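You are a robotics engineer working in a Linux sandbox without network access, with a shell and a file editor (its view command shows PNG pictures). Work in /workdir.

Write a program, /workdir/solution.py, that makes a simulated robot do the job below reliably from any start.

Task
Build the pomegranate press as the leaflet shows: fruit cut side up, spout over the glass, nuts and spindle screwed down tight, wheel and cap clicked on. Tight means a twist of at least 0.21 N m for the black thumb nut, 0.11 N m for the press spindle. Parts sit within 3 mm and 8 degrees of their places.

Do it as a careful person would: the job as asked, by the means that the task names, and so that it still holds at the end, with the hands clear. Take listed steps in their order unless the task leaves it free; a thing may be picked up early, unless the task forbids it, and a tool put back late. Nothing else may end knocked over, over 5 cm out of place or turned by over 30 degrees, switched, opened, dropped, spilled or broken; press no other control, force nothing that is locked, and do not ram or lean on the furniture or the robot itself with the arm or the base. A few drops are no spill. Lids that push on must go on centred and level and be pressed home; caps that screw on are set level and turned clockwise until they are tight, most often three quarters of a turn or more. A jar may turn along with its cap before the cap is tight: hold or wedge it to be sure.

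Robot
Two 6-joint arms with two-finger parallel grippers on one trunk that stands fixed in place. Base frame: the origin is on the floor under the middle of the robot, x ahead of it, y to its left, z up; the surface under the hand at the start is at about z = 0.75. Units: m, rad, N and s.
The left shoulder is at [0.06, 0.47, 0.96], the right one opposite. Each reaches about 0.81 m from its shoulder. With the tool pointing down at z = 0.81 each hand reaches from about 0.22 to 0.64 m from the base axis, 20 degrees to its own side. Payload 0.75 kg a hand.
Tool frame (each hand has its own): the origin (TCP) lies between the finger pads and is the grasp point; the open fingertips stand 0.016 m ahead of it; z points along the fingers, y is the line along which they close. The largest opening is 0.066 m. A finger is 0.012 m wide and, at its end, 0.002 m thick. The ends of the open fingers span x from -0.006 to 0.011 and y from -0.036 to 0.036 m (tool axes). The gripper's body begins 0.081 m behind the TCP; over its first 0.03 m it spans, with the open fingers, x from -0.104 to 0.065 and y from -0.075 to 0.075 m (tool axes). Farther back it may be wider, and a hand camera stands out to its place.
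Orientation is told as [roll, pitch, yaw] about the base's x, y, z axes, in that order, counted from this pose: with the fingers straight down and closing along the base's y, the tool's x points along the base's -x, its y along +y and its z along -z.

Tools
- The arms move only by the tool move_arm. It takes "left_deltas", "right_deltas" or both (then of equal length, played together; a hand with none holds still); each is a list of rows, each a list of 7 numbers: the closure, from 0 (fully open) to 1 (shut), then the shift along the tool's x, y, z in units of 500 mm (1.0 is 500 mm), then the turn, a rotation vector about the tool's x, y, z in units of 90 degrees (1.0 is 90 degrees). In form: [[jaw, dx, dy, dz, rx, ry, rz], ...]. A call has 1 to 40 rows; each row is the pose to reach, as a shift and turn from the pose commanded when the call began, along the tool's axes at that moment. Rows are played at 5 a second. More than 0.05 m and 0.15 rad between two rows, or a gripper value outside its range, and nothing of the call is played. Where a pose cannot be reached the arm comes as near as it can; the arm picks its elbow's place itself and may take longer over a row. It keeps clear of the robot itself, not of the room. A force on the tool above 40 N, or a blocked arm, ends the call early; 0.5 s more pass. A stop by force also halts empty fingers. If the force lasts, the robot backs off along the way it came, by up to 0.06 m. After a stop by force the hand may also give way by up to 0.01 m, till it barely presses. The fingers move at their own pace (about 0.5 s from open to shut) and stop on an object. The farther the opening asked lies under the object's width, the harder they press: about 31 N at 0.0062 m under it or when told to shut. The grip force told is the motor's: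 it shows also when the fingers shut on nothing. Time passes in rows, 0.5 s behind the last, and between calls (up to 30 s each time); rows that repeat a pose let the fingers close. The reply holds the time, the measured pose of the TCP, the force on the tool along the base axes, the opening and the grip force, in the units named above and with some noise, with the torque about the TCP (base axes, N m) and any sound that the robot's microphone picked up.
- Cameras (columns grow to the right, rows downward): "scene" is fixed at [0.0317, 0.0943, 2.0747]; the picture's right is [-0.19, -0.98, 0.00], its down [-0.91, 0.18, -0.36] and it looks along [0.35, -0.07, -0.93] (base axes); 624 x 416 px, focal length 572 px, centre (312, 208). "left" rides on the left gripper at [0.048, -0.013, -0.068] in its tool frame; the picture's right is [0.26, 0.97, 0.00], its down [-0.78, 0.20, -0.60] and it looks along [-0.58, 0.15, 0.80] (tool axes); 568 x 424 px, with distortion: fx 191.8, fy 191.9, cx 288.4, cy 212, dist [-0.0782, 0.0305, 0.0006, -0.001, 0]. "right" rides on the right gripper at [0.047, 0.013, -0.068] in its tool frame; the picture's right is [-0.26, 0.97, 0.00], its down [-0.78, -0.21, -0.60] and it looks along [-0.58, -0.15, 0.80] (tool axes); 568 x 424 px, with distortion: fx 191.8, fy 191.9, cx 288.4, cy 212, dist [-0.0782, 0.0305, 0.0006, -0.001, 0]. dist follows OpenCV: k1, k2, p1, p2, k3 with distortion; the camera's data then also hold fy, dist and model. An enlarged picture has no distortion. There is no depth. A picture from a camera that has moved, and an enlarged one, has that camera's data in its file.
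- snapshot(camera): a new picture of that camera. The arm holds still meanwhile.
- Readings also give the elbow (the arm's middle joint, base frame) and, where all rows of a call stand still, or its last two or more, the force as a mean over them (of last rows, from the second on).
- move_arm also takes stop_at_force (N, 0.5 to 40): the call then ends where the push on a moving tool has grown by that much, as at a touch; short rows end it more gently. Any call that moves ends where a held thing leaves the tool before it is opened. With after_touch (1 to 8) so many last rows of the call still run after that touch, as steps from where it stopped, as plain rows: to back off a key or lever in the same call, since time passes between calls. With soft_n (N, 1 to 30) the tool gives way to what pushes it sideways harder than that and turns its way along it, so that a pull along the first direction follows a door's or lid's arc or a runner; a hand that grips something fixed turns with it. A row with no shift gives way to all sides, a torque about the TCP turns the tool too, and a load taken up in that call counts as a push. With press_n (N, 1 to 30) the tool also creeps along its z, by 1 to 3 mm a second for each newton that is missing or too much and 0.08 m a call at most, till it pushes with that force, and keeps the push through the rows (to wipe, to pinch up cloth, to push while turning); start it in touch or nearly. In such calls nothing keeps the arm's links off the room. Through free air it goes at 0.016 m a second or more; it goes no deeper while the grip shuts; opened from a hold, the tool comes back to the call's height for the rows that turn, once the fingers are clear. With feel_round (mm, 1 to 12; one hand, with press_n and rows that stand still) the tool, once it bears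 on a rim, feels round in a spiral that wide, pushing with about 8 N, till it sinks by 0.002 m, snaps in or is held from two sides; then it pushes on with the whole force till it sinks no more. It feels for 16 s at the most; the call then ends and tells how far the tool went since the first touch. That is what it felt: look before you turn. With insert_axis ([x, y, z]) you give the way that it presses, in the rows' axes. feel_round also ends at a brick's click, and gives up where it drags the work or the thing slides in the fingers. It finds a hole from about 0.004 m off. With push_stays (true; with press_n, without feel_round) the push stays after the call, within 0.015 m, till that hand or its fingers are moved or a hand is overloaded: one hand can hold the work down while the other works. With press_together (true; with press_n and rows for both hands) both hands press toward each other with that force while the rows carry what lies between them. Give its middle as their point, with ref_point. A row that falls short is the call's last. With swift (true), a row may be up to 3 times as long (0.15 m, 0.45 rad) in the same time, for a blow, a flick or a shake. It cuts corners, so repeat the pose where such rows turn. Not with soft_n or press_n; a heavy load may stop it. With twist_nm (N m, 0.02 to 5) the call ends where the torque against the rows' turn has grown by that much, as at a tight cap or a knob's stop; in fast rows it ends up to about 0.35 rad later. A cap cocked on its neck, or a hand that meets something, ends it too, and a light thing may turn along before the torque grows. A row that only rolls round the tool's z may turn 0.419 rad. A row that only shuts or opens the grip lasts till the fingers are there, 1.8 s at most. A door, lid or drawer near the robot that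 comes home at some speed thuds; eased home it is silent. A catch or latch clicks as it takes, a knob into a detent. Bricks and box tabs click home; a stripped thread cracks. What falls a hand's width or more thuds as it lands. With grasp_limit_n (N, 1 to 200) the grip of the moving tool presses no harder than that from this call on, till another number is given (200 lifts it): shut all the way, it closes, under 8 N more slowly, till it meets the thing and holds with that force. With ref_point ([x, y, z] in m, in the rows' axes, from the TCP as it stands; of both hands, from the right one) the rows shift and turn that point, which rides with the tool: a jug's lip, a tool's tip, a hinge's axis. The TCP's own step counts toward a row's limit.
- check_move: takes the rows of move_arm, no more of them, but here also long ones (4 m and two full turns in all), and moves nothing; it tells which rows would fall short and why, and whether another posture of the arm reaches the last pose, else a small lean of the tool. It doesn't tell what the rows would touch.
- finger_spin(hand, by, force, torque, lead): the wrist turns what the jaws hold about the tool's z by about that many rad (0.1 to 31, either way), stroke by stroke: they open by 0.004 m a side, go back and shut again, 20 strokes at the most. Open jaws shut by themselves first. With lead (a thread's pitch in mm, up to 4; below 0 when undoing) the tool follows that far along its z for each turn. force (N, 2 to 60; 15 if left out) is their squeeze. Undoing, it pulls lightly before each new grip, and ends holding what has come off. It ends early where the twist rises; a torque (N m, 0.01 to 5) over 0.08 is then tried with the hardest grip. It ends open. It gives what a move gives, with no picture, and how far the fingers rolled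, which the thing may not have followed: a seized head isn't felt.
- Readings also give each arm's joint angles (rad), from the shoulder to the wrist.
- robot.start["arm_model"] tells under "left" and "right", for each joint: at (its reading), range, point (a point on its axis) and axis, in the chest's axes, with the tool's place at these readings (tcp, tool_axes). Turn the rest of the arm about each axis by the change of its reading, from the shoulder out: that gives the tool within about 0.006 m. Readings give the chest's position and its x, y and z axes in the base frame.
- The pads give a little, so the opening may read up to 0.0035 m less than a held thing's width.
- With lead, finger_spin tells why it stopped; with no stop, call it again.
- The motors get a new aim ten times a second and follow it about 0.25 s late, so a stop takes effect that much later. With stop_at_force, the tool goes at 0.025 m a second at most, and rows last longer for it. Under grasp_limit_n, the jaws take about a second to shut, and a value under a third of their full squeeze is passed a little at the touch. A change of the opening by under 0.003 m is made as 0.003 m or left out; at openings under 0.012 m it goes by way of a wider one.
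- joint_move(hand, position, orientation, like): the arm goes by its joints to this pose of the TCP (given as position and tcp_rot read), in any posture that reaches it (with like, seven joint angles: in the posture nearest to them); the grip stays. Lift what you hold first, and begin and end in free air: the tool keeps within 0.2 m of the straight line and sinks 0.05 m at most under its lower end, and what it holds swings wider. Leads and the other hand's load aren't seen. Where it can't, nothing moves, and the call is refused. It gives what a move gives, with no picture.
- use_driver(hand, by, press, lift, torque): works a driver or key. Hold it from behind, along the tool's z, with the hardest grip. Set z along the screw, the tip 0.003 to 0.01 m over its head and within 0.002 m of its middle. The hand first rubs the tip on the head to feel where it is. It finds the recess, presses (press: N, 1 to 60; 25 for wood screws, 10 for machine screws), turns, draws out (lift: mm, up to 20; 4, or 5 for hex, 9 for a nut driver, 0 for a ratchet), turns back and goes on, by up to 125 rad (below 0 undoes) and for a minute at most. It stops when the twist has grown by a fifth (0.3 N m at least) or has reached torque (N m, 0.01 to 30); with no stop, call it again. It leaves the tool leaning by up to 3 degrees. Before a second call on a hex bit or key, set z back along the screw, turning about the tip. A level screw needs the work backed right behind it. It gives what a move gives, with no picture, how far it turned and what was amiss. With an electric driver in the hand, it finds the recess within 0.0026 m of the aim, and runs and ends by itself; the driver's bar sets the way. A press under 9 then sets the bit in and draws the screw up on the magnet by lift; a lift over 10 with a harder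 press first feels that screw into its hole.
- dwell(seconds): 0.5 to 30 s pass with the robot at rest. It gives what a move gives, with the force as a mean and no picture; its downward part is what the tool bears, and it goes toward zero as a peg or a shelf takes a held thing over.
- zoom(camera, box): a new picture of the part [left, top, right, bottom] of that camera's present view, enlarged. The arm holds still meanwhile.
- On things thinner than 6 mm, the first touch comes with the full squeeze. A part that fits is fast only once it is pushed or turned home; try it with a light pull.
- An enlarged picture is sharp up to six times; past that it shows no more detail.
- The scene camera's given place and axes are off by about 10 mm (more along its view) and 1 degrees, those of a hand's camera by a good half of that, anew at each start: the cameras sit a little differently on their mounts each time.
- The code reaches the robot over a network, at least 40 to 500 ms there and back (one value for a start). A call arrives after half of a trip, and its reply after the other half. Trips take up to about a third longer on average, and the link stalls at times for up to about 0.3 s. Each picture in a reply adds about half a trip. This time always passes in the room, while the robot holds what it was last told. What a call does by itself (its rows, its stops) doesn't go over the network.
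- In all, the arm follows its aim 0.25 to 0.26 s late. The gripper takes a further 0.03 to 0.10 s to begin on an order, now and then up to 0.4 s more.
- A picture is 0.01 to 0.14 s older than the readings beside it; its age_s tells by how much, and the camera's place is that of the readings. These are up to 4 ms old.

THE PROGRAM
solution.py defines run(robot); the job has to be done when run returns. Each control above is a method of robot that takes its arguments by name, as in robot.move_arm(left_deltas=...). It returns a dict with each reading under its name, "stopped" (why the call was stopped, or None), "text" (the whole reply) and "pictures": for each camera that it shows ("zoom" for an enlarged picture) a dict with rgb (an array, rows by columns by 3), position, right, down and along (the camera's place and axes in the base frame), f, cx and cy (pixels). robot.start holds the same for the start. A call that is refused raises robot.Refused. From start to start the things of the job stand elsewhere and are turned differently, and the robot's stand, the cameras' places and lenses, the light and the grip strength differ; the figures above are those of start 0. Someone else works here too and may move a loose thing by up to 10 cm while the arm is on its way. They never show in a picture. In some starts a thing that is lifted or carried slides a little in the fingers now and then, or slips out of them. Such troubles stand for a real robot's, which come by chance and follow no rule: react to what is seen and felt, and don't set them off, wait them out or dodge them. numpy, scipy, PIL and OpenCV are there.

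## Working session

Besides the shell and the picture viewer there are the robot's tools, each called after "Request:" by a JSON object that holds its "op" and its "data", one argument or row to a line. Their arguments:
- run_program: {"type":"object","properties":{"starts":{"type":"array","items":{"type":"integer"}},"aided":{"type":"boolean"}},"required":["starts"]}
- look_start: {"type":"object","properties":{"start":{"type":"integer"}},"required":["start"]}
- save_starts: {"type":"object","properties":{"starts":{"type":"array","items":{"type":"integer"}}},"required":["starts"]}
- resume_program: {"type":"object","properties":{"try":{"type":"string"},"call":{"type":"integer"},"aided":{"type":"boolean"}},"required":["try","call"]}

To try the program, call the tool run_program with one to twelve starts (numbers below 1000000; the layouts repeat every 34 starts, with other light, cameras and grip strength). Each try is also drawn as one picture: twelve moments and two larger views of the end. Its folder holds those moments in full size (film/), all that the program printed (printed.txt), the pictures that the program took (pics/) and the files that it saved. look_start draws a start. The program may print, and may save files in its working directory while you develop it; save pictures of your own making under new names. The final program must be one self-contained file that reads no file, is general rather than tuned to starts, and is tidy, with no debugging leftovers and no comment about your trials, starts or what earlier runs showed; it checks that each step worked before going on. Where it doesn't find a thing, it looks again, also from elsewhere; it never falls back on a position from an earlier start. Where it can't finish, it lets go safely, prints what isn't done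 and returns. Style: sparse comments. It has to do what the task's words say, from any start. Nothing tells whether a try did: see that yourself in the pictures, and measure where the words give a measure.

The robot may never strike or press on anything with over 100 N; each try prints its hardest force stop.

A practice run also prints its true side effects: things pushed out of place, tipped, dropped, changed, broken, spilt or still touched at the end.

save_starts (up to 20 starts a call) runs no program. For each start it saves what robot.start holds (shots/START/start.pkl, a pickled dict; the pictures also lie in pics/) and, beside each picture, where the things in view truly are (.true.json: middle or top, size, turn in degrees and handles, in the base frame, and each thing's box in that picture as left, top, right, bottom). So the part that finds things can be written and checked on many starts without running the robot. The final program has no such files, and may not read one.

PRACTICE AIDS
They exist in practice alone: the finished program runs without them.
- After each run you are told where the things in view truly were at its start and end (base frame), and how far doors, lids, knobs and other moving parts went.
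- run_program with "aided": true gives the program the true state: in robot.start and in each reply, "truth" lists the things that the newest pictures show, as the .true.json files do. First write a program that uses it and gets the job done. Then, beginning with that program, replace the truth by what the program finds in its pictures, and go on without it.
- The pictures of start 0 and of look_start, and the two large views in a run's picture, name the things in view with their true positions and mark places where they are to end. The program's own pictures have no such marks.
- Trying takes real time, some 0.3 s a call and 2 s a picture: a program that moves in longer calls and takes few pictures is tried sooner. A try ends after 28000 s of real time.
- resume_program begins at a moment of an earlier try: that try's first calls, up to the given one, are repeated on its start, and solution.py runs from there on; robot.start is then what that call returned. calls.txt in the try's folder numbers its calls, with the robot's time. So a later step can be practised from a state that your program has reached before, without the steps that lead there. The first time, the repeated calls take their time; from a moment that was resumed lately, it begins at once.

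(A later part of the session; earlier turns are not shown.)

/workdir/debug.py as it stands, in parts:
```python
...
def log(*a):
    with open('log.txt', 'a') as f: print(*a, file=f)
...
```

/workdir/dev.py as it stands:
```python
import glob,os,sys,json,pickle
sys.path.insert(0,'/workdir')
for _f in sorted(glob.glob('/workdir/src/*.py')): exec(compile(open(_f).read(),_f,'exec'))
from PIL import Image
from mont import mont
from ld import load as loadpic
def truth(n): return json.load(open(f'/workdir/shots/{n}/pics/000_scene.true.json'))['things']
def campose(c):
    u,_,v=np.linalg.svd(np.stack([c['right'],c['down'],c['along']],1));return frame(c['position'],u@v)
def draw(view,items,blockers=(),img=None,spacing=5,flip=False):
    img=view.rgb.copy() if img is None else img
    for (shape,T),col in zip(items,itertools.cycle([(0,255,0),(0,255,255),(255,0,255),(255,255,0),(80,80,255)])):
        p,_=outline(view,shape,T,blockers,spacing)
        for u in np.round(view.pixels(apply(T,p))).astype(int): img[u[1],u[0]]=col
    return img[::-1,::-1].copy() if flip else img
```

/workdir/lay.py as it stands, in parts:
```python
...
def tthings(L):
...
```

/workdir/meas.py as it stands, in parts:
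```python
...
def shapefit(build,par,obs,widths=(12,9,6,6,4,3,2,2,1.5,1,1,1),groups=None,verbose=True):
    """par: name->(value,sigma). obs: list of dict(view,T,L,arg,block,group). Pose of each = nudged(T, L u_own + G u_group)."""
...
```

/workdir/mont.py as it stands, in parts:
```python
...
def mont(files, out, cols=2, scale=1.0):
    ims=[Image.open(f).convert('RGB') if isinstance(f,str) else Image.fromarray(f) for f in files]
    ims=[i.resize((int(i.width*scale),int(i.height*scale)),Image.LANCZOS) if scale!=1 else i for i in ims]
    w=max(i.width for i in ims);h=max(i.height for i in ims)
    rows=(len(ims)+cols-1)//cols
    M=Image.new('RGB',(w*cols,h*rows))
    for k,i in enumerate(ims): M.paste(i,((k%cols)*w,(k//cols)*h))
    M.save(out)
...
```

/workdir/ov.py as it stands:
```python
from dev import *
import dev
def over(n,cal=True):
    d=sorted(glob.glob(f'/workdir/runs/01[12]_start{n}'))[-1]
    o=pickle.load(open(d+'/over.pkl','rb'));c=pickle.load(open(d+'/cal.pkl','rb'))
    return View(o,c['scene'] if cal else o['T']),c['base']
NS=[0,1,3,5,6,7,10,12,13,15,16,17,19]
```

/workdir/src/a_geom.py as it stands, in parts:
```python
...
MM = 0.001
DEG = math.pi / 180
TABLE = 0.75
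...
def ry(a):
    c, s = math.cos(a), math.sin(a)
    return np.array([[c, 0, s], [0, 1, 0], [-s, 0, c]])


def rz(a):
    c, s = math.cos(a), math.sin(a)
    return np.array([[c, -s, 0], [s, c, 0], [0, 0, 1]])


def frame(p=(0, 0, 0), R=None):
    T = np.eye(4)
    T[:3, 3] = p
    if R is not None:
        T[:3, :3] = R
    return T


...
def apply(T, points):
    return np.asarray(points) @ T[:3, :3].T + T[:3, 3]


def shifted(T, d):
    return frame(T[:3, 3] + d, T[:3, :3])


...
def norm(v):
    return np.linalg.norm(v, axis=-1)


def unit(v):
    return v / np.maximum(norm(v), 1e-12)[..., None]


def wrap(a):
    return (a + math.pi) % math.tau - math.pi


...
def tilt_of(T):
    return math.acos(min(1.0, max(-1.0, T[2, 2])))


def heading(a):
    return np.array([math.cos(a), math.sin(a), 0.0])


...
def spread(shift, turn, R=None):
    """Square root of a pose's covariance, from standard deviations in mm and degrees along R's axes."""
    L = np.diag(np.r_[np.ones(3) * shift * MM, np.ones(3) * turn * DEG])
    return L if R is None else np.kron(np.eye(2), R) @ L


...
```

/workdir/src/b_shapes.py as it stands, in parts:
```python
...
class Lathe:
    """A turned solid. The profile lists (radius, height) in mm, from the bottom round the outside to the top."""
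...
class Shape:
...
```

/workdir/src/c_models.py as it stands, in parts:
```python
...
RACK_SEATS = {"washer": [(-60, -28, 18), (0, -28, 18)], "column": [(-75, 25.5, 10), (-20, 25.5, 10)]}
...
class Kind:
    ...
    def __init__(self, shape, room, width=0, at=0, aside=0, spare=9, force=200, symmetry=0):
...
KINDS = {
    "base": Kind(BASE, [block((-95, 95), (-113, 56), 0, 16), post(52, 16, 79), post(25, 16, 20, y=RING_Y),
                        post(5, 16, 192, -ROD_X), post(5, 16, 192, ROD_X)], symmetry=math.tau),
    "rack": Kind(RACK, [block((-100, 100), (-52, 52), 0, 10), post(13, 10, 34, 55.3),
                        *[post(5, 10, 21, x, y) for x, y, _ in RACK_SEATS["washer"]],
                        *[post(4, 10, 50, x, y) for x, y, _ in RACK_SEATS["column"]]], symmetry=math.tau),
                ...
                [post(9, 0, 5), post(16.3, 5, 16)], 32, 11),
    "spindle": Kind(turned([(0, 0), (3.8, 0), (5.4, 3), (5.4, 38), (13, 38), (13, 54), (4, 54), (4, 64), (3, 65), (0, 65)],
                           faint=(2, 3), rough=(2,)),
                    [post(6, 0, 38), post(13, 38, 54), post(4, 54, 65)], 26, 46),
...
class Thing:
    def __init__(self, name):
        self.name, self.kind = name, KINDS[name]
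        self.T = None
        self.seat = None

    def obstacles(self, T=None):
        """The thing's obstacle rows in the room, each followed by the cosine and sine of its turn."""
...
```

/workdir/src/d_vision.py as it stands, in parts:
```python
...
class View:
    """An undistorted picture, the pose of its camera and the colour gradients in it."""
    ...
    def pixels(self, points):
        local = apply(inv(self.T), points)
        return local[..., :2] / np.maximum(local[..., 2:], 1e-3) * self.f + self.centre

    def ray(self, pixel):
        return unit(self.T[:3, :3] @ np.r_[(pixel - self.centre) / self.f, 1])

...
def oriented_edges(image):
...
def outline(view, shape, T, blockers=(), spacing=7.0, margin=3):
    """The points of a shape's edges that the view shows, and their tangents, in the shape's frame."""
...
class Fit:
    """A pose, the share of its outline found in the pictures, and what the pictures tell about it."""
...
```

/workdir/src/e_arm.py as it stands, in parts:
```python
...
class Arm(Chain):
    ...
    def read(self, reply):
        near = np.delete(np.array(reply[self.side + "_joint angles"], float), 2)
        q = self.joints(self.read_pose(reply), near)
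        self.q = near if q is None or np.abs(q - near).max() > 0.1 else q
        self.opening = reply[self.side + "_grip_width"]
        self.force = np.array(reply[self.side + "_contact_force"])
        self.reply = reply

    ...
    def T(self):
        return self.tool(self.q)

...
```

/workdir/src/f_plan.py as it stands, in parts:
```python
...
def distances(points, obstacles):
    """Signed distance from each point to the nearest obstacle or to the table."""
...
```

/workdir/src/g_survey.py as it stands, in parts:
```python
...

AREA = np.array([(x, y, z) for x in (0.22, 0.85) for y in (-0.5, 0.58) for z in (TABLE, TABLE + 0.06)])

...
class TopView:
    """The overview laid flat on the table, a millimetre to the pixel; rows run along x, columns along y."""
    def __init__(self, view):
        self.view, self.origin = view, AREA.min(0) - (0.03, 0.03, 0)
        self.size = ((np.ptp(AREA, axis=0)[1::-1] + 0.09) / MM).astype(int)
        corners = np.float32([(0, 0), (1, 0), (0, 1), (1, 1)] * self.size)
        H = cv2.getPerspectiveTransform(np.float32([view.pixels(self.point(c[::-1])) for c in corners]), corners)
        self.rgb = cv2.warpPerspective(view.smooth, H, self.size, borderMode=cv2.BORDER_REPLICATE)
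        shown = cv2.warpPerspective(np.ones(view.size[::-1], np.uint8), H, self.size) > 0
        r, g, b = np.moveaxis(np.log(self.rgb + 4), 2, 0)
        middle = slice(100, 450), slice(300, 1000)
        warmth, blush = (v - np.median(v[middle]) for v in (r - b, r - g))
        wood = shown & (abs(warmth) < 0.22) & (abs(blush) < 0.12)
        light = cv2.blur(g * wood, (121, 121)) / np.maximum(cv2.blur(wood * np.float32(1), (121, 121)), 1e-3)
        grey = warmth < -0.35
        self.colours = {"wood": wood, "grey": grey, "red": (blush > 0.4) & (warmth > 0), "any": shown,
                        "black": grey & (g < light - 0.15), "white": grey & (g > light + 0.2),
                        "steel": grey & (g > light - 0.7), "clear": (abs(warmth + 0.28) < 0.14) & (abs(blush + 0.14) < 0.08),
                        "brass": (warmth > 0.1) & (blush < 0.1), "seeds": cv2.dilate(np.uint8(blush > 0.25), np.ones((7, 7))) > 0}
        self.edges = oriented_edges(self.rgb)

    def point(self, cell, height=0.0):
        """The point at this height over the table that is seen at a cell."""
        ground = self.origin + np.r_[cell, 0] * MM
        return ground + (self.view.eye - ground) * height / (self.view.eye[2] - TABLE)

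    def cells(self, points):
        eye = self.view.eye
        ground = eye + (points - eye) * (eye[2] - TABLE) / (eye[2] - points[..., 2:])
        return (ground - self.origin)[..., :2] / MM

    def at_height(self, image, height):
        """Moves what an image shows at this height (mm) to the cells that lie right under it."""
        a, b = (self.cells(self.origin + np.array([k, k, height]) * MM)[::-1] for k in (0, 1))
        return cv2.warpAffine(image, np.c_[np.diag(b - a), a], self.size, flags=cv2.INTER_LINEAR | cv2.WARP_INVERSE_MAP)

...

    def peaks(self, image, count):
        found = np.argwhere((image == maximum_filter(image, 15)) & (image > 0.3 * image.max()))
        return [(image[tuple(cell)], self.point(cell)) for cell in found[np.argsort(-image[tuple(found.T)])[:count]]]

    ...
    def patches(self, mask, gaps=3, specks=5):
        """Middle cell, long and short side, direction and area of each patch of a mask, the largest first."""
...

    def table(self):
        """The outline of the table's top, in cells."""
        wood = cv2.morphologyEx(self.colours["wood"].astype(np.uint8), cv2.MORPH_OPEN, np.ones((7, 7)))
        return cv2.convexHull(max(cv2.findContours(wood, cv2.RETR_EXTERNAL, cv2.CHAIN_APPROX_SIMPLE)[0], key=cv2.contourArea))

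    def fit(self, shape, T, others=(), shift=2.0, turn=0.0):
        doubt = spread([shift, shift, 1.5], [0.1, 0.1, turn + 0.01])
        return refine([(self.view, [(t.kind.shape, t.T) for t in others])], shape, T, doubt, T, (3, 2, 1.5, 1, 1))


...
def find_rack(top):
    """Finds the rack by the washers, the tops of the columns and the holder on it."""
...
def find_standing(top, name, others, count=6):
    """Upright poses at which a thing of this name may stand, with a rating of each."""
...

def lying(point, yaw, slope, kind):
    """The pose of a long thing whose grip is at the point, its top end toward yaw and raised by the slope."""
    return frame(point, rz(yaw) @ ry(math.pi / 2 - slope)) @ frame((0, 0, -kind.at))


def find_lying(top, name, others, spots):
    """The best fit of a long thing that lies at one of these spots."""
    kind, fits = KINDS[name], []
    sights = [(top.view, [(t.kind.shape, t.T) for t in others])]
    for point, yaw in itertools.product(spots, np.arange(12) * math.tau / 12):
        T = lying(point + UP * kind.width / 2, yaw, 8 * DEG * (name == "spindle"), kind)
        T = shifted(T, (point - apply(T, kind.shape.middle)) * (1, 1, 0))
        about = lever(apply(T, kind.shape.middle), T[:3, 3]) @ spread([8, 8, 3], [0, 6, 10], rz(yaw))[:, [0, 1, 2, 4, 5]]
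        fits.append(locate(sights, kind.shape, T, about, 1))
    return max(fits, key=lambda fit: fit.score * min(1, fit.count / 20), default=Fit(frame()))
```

View /workdir/v/a.png

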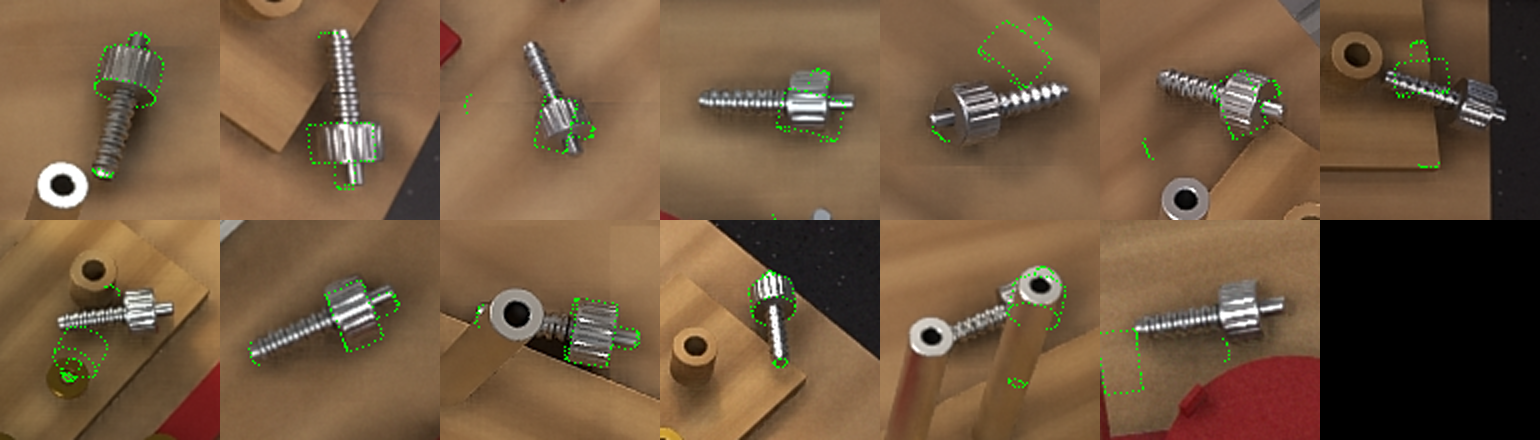

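```bash
cd /workdir && python - <<'EOF'
p='/workdir/src/d_vision.py';s=open(p).read()
s=s.replace('''    def ray(self, pixel):''','''    def greyness(self, blur):
        """The same view, showing only how far each spot is from the warm colour of the table."""
        r, _, b = np.moveaxis(np.log(cv2.GaussianBlur(self.smooth, (0, 0), blur) + 4), 2, 0)
        grey = np.clip((np.percentile(r - b, 60) - r + b - 0.15) / 0.45, 0, 1)
        cx, cy = self.centre + 0.5
        return View({"rgb": np.uint8(np.dstack([grey * 100] * 3)), "f": self.f, "cx": cx, "cy": cy}, self.T)

    def ray(self, pixel):''')
open(p,'w').write(s)
p='/workdir/src/c_models.py';s=open(p).read()
s=s.replace('''[(0, 0), (3.8, 0), (5.4, 3), (5.4, 38), (13, 38), (13, 54), (4, 54), (4, 64), (3, 65), (0, 65)],
                           faint=(2, 3), rough=(2,)),''','''[(0, 0), (3.8, 0), (5.4, 3), (5.4, 38), (13, 38), (13, 54), (4, 54), (4, 65), (0, 65)],
                           faint=(2, 3, 6)),''')
open(p,'w').write(s)
p='/workdir/src/g_survey.py';s=open(p).read()
s=s.replace("sights = [(top.view, [(t.kind.shape, t.T) for t in others])]","sights = [(top.view.greyness(0.7), [(t.kind.shape, t.T) for t in others])]")
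open(p,'w').write(s)
EOF
cat > t.py <<'EOF'
from ov import *
from lay import *
from meas import shapefit
import time
obs=[];ims=[]
for n in NS:
    v,B=over(n);top=TopView(v);th=tthings(truth(n));d=B[:3,3]-th[0].T[:3,3];d[2]=0
    t=[t for t in th if t.name=='spindle'][0];p=t.T[:3,3]+d;p[2]=TABLE
    others=[o for o in th if o.name=='column']
    for o in others:o.T=shifted(o.T,d)
    t0=time.time();f=find_lying(top,'spindle',others,[p]);print(n,'%.2f %d %.1fs tilt %.0f (%d)'%(f.score,f.count,time.time()-t0,tilt_of(f.T)/DEG,t.t['tilt']),(apply(f.T,KINDS['spindle'].shape.middle)-t.t['centre']-d)*1e3)
    v=v.greyness(0.7)
    if n not in(15,17,10): obs.append(dict(view=v,T=f.T,L=spread([2,2,2],[3,3,3])))
    u=np.round(v.pixels(p)).astype(int);ims.append(cv2.resize(draw(v,[(KINDS['spindle'].shape,f.T)],spacing=3)[u[1]-55:u[1]+55,u[0]-55:u[0]+55],None,fx=2,fy=2,interpolation=cv2.INTER_CUBIC))
mont(ims,'v/a.png',7)
def build(p,_): return Shape(Lathe([(0,0),(p['r0'],0),(p['r1'],p['z0']),(p['r1'],p['z1']),(p['R'],p['z1']),(p['R'],p['z2']),(p['r2'],p['z2']),(p['r2'],65),(0,65)],faint=(2,3)))
shapefit(build,dict(r0=(3.8,1),r1=(5.4,1),z0=(3,1),z1=(38,2),R=(13,1),z2=(54,2),r2=(4,1)),obs,widths=(3,3,2,2,1.5,1,1,1))
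EOF
python t.py
```

```text
0 0.29 51 0.4s tilt 87 (79) [-2.48 -0.59 -1.15]
1 0.33 42 0.4s tilt 92 (94) [ 0.95 -1.9  -2.09]
3 0.23 48 0.2s tilt 79 (79) [ 1.93  0.18 -1.17]
5 0.34 42 0.3s tilt 84 (79) [-1.04 -1.87 -1.62]
6 0.00 48 0.4s tilt 82 (79) [ 0.    0.   -0.88]
7 0.27 47 0.4s tilt 89 (70) [ 1.74 -0.18 -4.62]
10 0.31 46 0.2s tilt 93 (96) [ 3.68 -3.26 -3.58]
12 0.32 43 0.2s tilt 83 (79) [  0.91  -3.78 -10.74]
13 0.29 43 0.4s tilt 82 (79) [-0.05  2.64 -1.49]
15 0.00 49 0.4s tilt 82 (79) [ 0.    0.   -0.88]
16 0.31 43 0.2s tilt 82 (94) [-11.26 -30.49  -0.04]
17 0.35 16 0.3s tilt 83 (79) [ -9.92 -15.29   0.09]
19 0.32 49 0.4s tilt 86 (79) [ 0.4   0.21 -2.66]
score 0.43 min 0.00 r0=1.22±0.39 r1=3.33±0.07 z0=3.26±0.70 z1=39.03±0.24 R=10.98±0.15 z2=53.97±0.18 r2=2.64±0.18
```

View /workdir/v/a.png

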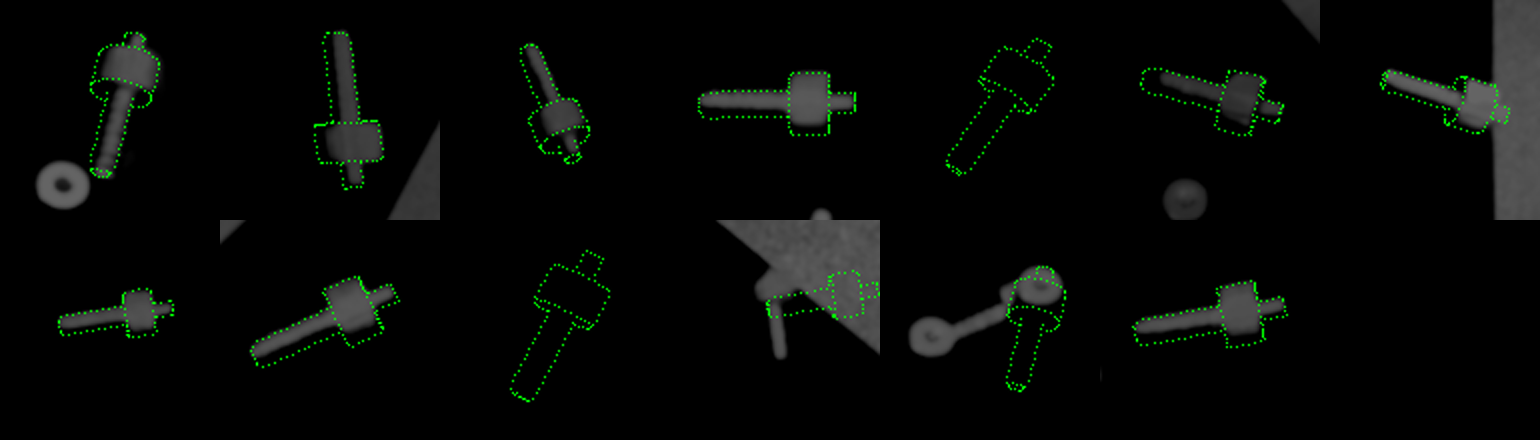

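```bash
cd /workdir && python - <<'EOF'
p='/workdir/src/d_vision.py';s=open(p).read()
a=s.index('    def greyness');b=s.index('    def ray')
s=s[:a]+'''    def steeliness(self, blur):
        """For each pixel: 1 on bright metal, -1 on warm colours like the table's, 0 on dark grey."""
        r, g, b = np.moveaxis(np.log(cv2.GaussianBlur(self.smooth, (0, 0), blur) + 4), 2, 0)
        wood = (r - b > 0.35) & (r - g < 0.5)
        warmth, light = (np.median((r - b)[wood]), np.median(g[wood])) if wood.mean() > 0.02 else (0.7, np.median(g))
        grey = np.clip((warmth - r + b - 0.1) / 0.4, 0, 1)
        return np.float32(grey * np.clip((g - light + 0.9) / 0.4, 0, 1) - 1 + grey)

'''+s[b:]
s+='''

def lying(point, yaw, slope, kind):
    """The pose of a long thing whose grip is at the point, its top end toward yaw and raised by the slope."""
    return frame(point, rz(yaw) @ ry(math.pi / 2 - slope)) @ frame((0, 0, -kind.at))


def match_metal(sights, kind, centre, sigma, rounds=9):
    """Lays a turned metal thing's silhouette on images of steeliness. Its place is: grip point, yaw and slope."""
    inner, outer = [], []
    for *_, radius, _, low, high in kind.room:
        for z in np.arange(low + MM, high, 2 * MM):
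            inner += [(z, u * (radius - 2 * MM)) for u in np.linspace(-1, 1, int(radius / MM / 2.5) + 1)]
            outer += [(z, side * (radius + 1.5 * MM)) for side in (-1, 1)]
        outer += [(z, side * (radius - 4 * MM)) for z in (low - 2.5 * MM, high + 2.5 * MM) for side in (-1, 1)] * 2
    along, across = np.array(inner + outer).T - [[kind.at], [0]]
    weights = np.r_[np.full(len(inner), 0.5 / len(inner)), np.full(len(outer), -0.5 / len(outer))]
    random, mean, cover = np.random.default_rng(0), np.array(centre, float), np.diag(np.square(sigma))
    for _ in range(rounds):
        trials = random.multivariate_normal(mean, cover, 1500)
        yaw, slope = trials[:, 3:].T
        axis = np.c_[np.cos(yaw) * np.cos(slope), np.sin(yaw) * np.cos(slope), np.sin(slope)]
        scores = 0
        for view, image in sights:
            side = unit(np.cross(axis, trials[:, :3] - view.eye))
            pixels = view.pixels(trials[:, None, :3] + along[:, None] * axis[:, None] + across[:, None] * side[:, None])
            scores = scores + cv2.remap(image, np.float32(pixels), None, cv2.INTER_LINEAR) @ weights / len(sights)
        best = np.argsort(0.004 * np.square((trials - centre) / sigma).sum(1) - scores)[:40]
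        if np.ptp(trials[best, 3]) > 2:
            best = best[abs(wrap(trials[best, 3] - trials[best[0], 3])) < 0.6]
            trials[best, 3] = trials[best[0], 3] + wrap(trials[best, 3] - trials[best[0], 3])
        mean = trials[best].mean(0)
        scatter = trials[best] - mean
        cover = 1.5 * scatter.T @ scatter / len(best) + 0.05 * cover * (1, 1, 1, 1, 1)
    return Fit(lying(mean[:3], *mean[3:], kind), float(scores[best[0]]))
'''
s=s.replace(" + 0.05 * cover * (1, 1, 1, 1, 1)"," + 0.05 * cover")
open(p,'w').write(s)
p='/workdir/src/g_survey.py';s=open(p).read()
s=s[:s.index('def lying')]+'''def find_lying(top, name, others):
    """The best match of a long metal thing that lies where none of the others is."""
    kind, image = KINDS[name], top.view.steeliness(0.7)
    for thing in others:
        for skin in thing.kind.skins if thing.name != "rack" else ():
            cv2.fillConvexPoly(image, cv2.convexHull(np.int32(top.view.pixels(apply(thing.T, skin)))), -0.5)
    flat = top.flatten(np.maximum(image, 0))
    spots = (cv2.blur(flat, (15, 15)) - 2 * cv2.blur(flat, (75, 75))) * top.on_table(0)
    fits = []
    for _, point in top.peaks(top.at_height(spots, 15), 4):
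        for yaw in np.arange(4) * math.pi / 2:
            centre = [*point[:2], TABLE + kind.width / 2 + 2 * MM, yaw, 5 * DEG]
            fits.append(match_metal([(top.view, image)], kind, centre, [9 * MM, 9 * MM, 2 * MM, 0.6, 5 * DEG], 6))
    return max(fits, key=lambda fit: fit.score, default=Fit(frame()))


def survey(top, names, known):
    """Finds things of these names, the plainest first, apart from each other and from the known ones."""
    found = []
    options = [(rating, name, T) for name in sorted(set(names) - {"spindle"}) for rating, T in find_standing(top, name, known)]
    for rating, name, T in sorted(options, key=lambda option: -option[0]):
        thing = Thing(name, T)
        others = np.vstack([t.obstacles() for t in known + found])
        free = distances(apply(T, thing.kind.skin * (0.7, 0.7, 0) + (0, 0, 0.008)), others).min() > 0
        wanted = sum(t.name == name for t in found) < names.count(name)
        if rating > 0.25 and free and wanted and top.on_table(0)[tuple(top.cells(T[:3, 3]).astype(int))]:
            log(f"found {name} {rating:.2f} {T[:2, 3] * 1e3}")  #DBG
            found.append(thing)
    if "spindle" in names:
        fit = find_lying(top, "spindle", known + found)
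        log(f"found spindle {fit.score:.2f} {fit.T[:3, 3] * 1e3}")  #DBG
        found += [Thing("spindle", fit.T)] if fit.score > 0.3 else []
    return found


def find_clutter(top, things):
    """Obstacles for whatever else is on the table; a large pale patch is the leaflet, which leans back."""
    rows = []
    strange = top.colours["any"] & ~top.colours["wood"] & top.on_table(6) & ~top.cover(things, 6)
    for cell, long, short, direction, area in top.patches(strange, 9, 9):
        x, y, _ = top.point(cell)
        if area > 0.02 and top.colours["grey"][tuple(cell.astype(int))] and x > 0.68:
            rows += leaflet_blocks(top, strange, cell)
        elif area > 2e-4:
            rows.append([x, y, long / 2, short / 2, 0, 0, 0, TABLE + min(0.08, short + 0.01), *heading(direction)[:2]])
    return np.array(rows).reshape(-1, 10)


def leaflet_blocks(top, strange, cell):
    _, labels = cv2.connectedComponents(cv2.morphologyEx(np.uint8(strange), cv2.MORPH_OPEN, np.ones((15, 15))))
    x, y = top.origin[:2, None] + np.array(np.nonzero(labels == labels[tuple(cell.astype(int))])) * MM
    foot = np.percentile(x, 2)
    low, high = y[x < foot + 0.03].min(), y[x < foot + 0.03].max()
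    return [[foot + 0.15 + 0.2 * h, (low + high) / 2, 0.155, (high - low) / 2 + 0.01, 0, 0, 0, TABLE + h + 0.1, 1, 0]
            for h in (0, 0.1, 0.2)]
'''
s=s.replace('''        H = cv2.getPerspectiveTransform(np.float32([view.pixels(self.point(c[::-1])) for c in corners]), corners)
        self.rgb = cv2.warpPerspective(view.smooth, H, self.size, borderMode=cv2.BORDER_REPLICATE)
        shown = cv2.warpPerspective(np.ones(view.size[::-1], np.uint8), H, self.size) > 0
''','''        self.H = cv2.getPerspectiveTransform(np.float32([view.pixels(self.point(c[::-1])) for c in corners]), corners)
        self.rgb = self.flatten(view.smooth)
        shown = cv2.warpPerspective(np.ones(view.size[::-1], np.uint8), self.H, self.size) > 0
''')
s=s.replace('''        self.edges = oriented_edges(self.rgb)
''','''        self.edges = oriented_edges(self.rgb)
        contours = cv2.findContours(cv2.morphologyEx(np.uint8(wood), cv2.MORPH_OPEN, np.ones((9, 9))),
                                    cv2.RETR_EXTERNAL, cv2.CHAIN_APPROX_SIMPLE)[0]
        table = cv2.fillConvexPoly(np.zeros(wood.shape, np.uint8), cv2.convexHull(max(contours, key=cv2.contourArea)), 1)
        self.inland = cv2.distanceTransform(np.pad(table, 1), cv2.DIST_L2, 5)[1:-1, 1:-1] * MM

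    def flatten(self, image):
        return cv2.warpPerspective(image, self.H, self.size, borderMode=cv2.BORDER_REPLICATE)

    def from_edge(self, points):
        """How far inside the table's edge these points lie."""
        cells = np.clip((np.asarray(points) - self.origin)[..., :2] / MM, 0, self.size[::-1] - 1).astype(int)
        return self.inland[cells[..., 0], cells[..., 1]]
''')
a=s.index('    def table(self)');b=s.index('    def fit(self')
s=s[:a]+s[b:]
s=s.replace("top.on_table(0)[tuple(top.cells(T[:3, 3]).astype(int))]","top.from_edge(T[:3, 3]) > 0").replace("top.on_table(0)","(top.inland > 0)").replace("top.on_table(6)","(top.inland > 6 * MM)")
open(p,'w').write(s)
p='/workdir/src/c_models.py';s=open(p).read()
s=s.replace('''    def __init__(self, name):
        self.name, self.kind = name, KINDS[name]
        self.T = None
''','''    def __init__(self, name, T=None):
        self.name, self.kind, self.T = name, KINDS[name], T
''')
open(p,'w').write(s)
EOF
echo 'def log(*a): pass
def keep(*a): pass' >> dev.py
cat > t.py <<'EOF'
from ov import *
from lay import *
import time
ims=[]
names=['pan','basket','disc','fruit','wheel','plate','strainer','nut','nut','cap','glass','crossbar','spindle']
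for n in NS:
    v,B=over(n);t0=time.time();top=TopView(v);th=tthings(truth(n));base=Thing('base',B)
    d=B[:3,3]-th[0].T[:3,3];d[2]=0;L=[];dev.log=L.append
    T=find_rack(top).T;known=[base,Thing('rack',T)]+[Thing(k,T@frame(np.array(a)*MM)) for k,S in RACK_SEATS.items() for a in S]
    F=survey(top,names,known);C=find_clutter(top,known+F)
    err={t.name:min(norm(apply(t.T,t.kind.shape.middle)[:2]-u.t['centre'][:2]-d[:2]) for u in th if u.name==t.name) for t in F if t.name not in('cap','wheel')}
    print(n,len(F),'maxerr',max(err,key=err.get),'%.0f'%(max(err.values())*1e3),[l.split()[1:3] for l in L[-3:]],len(C),'%.1fs'%(time.time()-t0))
    im=np.clip(top.rgb,0,255).astype(np.uint8)
    for t in known+F:
        p,_=outline(v,t.kind.shape,t.T,(),2)
        for c in top.cells(apply(t.T,p)).astype(int): im[c[0]:c[0]+2,c[1]:c[1]+2]=(0,255,0)
    for x,y,hx,hy,_,_,_,h,c,s in C:
        P=np.array([(x+a*hx*c-b*hy*s,y+a*hx*s+b*hy*c,TABLE) for a,b in((1,1),(1,-1),(-1,-1),(-1,1))]);cv2.polylines(im,[np.int32(top.cells(P)[:,::-1])],True,(255,0,255),3)
    im[(top.inland>0)&(top.inland<0.003)]=(0,255,255)
    ims.append(im[::-1,::-1].copy())
mont(ims[1:],'v/a.png',3,0.5)
EOF
python t.py
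```

```text
0 13 maxerr spindle 4 [['pan', '0.48'], ['glass', '0.40'], ['spindle', '0.53']] 4 3.5s
1 13 maxerr spindle 4 [['crossbar', '0.47'], ['glass', '0.29'], ['spindle', '0.68']] 7 3.6s
3 13 maxerr spindle 4 [['crossbar', '0.44'], ['glass', '0.26'], ['spindle', '0.52']] 6 3.5s
5 13 maxerr fruit 7 [['pan', '0.50'], ['glass', '0.30'], ['spindle', '0.63']] 6 3.4s
6 13 maxerr spindle 2 [['crossbar', '0.45'], ['glass', '0.33'], ['spindle', '0.57']] 4 3.6s
7 13 maxerr basket 4 [['crossbar', '0.45'], ['glass', '0.27'], ['spindle', '0.57']] 4 3.1s
10 13 maxerr spindle 6 [['pan', '0.44'], ['glass', '0.43'], ['spindle', '0.58']] 6 3.5s
12 13 maxerr spindle 4 [['crossbar', '0.43'], ['glass', '0.30'], ['spindle', '0.65']] 4 3.6s
13 13 maxerr basket 6 [['crossbar', '0.46'], ['glass', '0.40'], ['spindle', '0.63']] 4 3.8s
15 13 maxerr spindle 427 [['pan', '0.50'], ['crossbar', '0.47'], ['spindle', '0.44']] 5 3.7s
16 13 maxerr spindle 7 [['pan', '0.44'], ['glass', '0.35'], ['spindle', '0.53']] 5 3.5s
17 13 maxerr spindle 113 [['cap', '0.45'], ['glass', '0.38'], ['spindle', '0.47']] 6 3.5s
19 13 maxerr spindle 2 [['pan', '0.45'], ['glass', '0.25'], ['spindle', '0.62']] 4 3.4s
```

View /workdir/v/a.png

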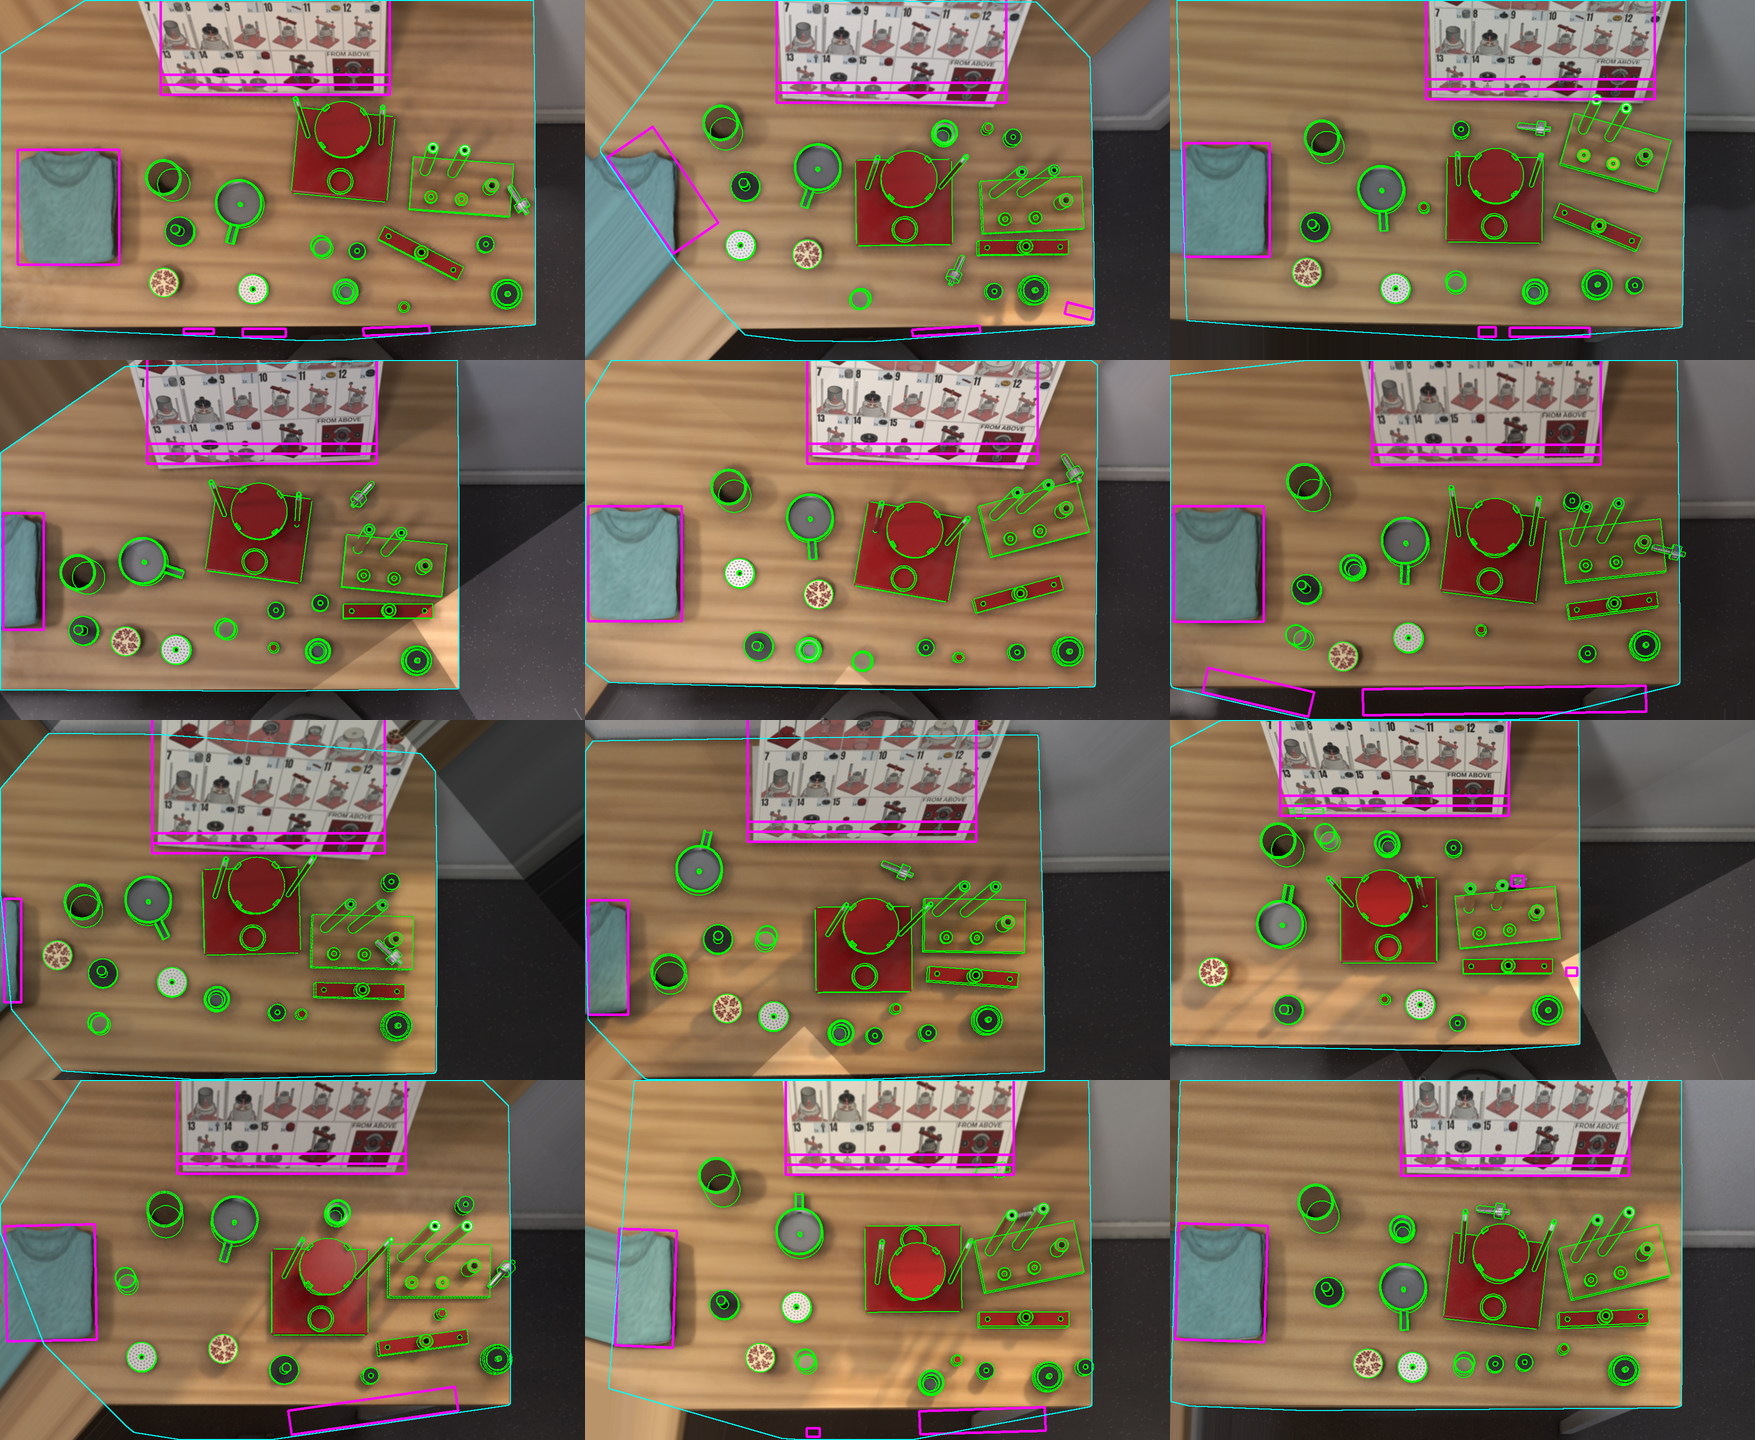

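```bash
cd /workdir && python - <<'EOF'
p='/workdir/src/g_survey.py';s=open(p).read()
s=s.replace("for y in (-0.5, 0.58)","for y in (-0.5, 0.64)")
s=s.replace("wood = shown & (abs(warmth) < 0.22) & (abs(blush) < 0.12)","wood = shown & (abs(warmth) < 0.22) & (abs(blush) < 0.12) & (g > np.median(g[middle]) - 0.8)")
s=s.replace('''[1:-1, 1:-1] * MM
''','''[1:-1, 1:-1] * MM
        self.leaflet = self.pale_sheet()

    def pale_sheet(self):
        """The cells of the leaflet, the one large pale thing at the back of the table."""
        pale = np.uint8(self.colours["grey"] & ~self.colours["black"] & (self.inland > 0))
        pale = cv2.morphologyEx(cv2.morphologyEx(pale, cv2.MORPH_CLOSE, np.ones((9, 9))), cv2.MORPH_OPEN, np.ones((9, 61)))
        pale[:int((0.6 - self.origin[0]) / MM)] = 0
        contours = cv2.findContours(pale, cv2.RETR_EXTERNAL, cv2.CHAIN_APPROX_SIMPLE)[0]
        sheet = np.zeros_like(pale)
        for contour in contours:
            if cv2.contourArea(contour) > 2e4 and cv2.boundingRect(contour)[2] > 300:
                cv2.fillConvexPoly(sheet, cv2.convexHull(contour), 1)
        return cv2.dilate(sheet, np.ones((5, 5))) > 0
''')
s=s.replace('''    def peaks(self, image, count):
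''','''    def peaks(self, image, count):
        image = image * (self.inland > 0) * ~self.leaflet
''')
s=s.replace(" - 2 * cv2.blur(flat, (75, 75))) * (top.inland > 0)"," - 2 * cv2.blur(flat, (75, 75)))").replace("spots = (cv2.blur(flat, (15, 15)) - 2 * cv2.blur(flat, (75, 75)))","spots = cv2.blur(flat, (15, 15)) - 2 * cv2.blur(flat, (75, 75))")
s=s.replace("if rating > 0.25 and free and wanted and top.from_edge(T[:3, 3]) > 0:",'if rating > (0.18 if name == "glass" else 0.3) and free and wanted:')
s=s.replace("if fit.score > 0.3 else []","if fit.score > 0.4 else []")
s=s[:s.index('def find_clutter')]+'''def find_clutter(top, things):
    """Obstacles for the leaflet, which leans back, and for whatever else is on the table."""
    rows = []
    if top.leaflet.any():
        x, y = top.origin[:2, None] + np.array(np.nonzero(top.leaflet)) * MM
        foot = y[x < x.min() + 0.04]
        rows += [[x.min() + 0.155 + 0.2 * h, (foot.min() + foot.max()) / 2, 0.15, np.ptp(foot) / 2, 0, 0, 0, TABLE + h + 0.1, 1, 0]
                 for h in (0, 0.1, 0.2)]
    plain = top.colours["wood"] | top.cover(things, 6) | (cv2.dilate(np.uint8(top.leaflet), np.ones((21, 21))) > 0)
    for cell, long, short, direction, area in top.patches(top.colours["any"] & (top.inland > 6 * MM) & ~plain, 9, 9):
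        x, y, _ = top.point(cell)
        if area > 1.2e-4 and x < 0.8:
            rows.append([x, y, long / 2, short / 2, 0, 0, 0, TABLE + min(0.06, short + 0.01), *heading(direction)[:2]])
    return np.array(rows).reshape(-1, 10)
'''
open(p,'w').write(s)
EOF
sed -i "s/^mont(ims\[1:\].*/mont([ims[i] for i in (2,6,7,9,10,11)],'v\/a.png',3,0.4)/" t.py; cp t.py t_survey.py; python t.py
```

```text
0 13 maxerr spindle 4 [['pan', '0.49'], ['glass', '0.40'], ['spindle', '0.53']] 5 3.5s
1 13 maxerr spindle 4 [['crossbar', '0.47'], ['glass', '0.29'], ['spindle', '0.68']] 5 3.5s
3 13 maxerr spindle 4 [['crossbar', '0.44'], ['glass', '0.26'], ['spindle', '0.52']] 7 3.4s
5 13 maxerr fruit 7 [['pan', '0.50'], ['glass', '0.30'], ['spindle', '0.63']] 6 3.4s
6 13 maxerr spindle 2 [['crossbar', '0.45'], ['glass', '0.33'], ['spindle', '0.57']] 6 3.5s
7 13 maxerr basket 4 [['crossbar', '0.45'], ['glass', '0.28'], ['spindle', '0.57']] 6 3.2s
10 13 maxerr spindle 6 [['pan', '0.44'], ['glass', '0.43'], ['spindle', '0.58']] 5 3.4s
12 13 maxerr spindle 4 [['crossbar', '0.43'], ['glass', '0.30'], ['spindle', '0.65']] 6 3.4s
13 13 maxerr basket 6 [['crossbar', '0.46'], ['glass', '0.40'], ['spindle', '0.63']] 5 3.6s
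15 13 maxerr spindle 427 [['pan', '0.50'], ['crossbar', '0.47'], ['spindle', '0.44']] 6 3.1s
16 13 maxerr spindle 7 [['pan', '0.44'], ['glass', '0.35'], ['spindle', '0.53']] 5 3.6s
17 13 maxerr spindle 113 [['cap', '0.45'], ['glass', '0.38'], ['spindle', '0.47']] 5 3.5s
19 13 maxerr spindle 2 [['pan', '0.46'], ['glass', '0.26'], ['spindle', '0.62']] 5 3.4s
```

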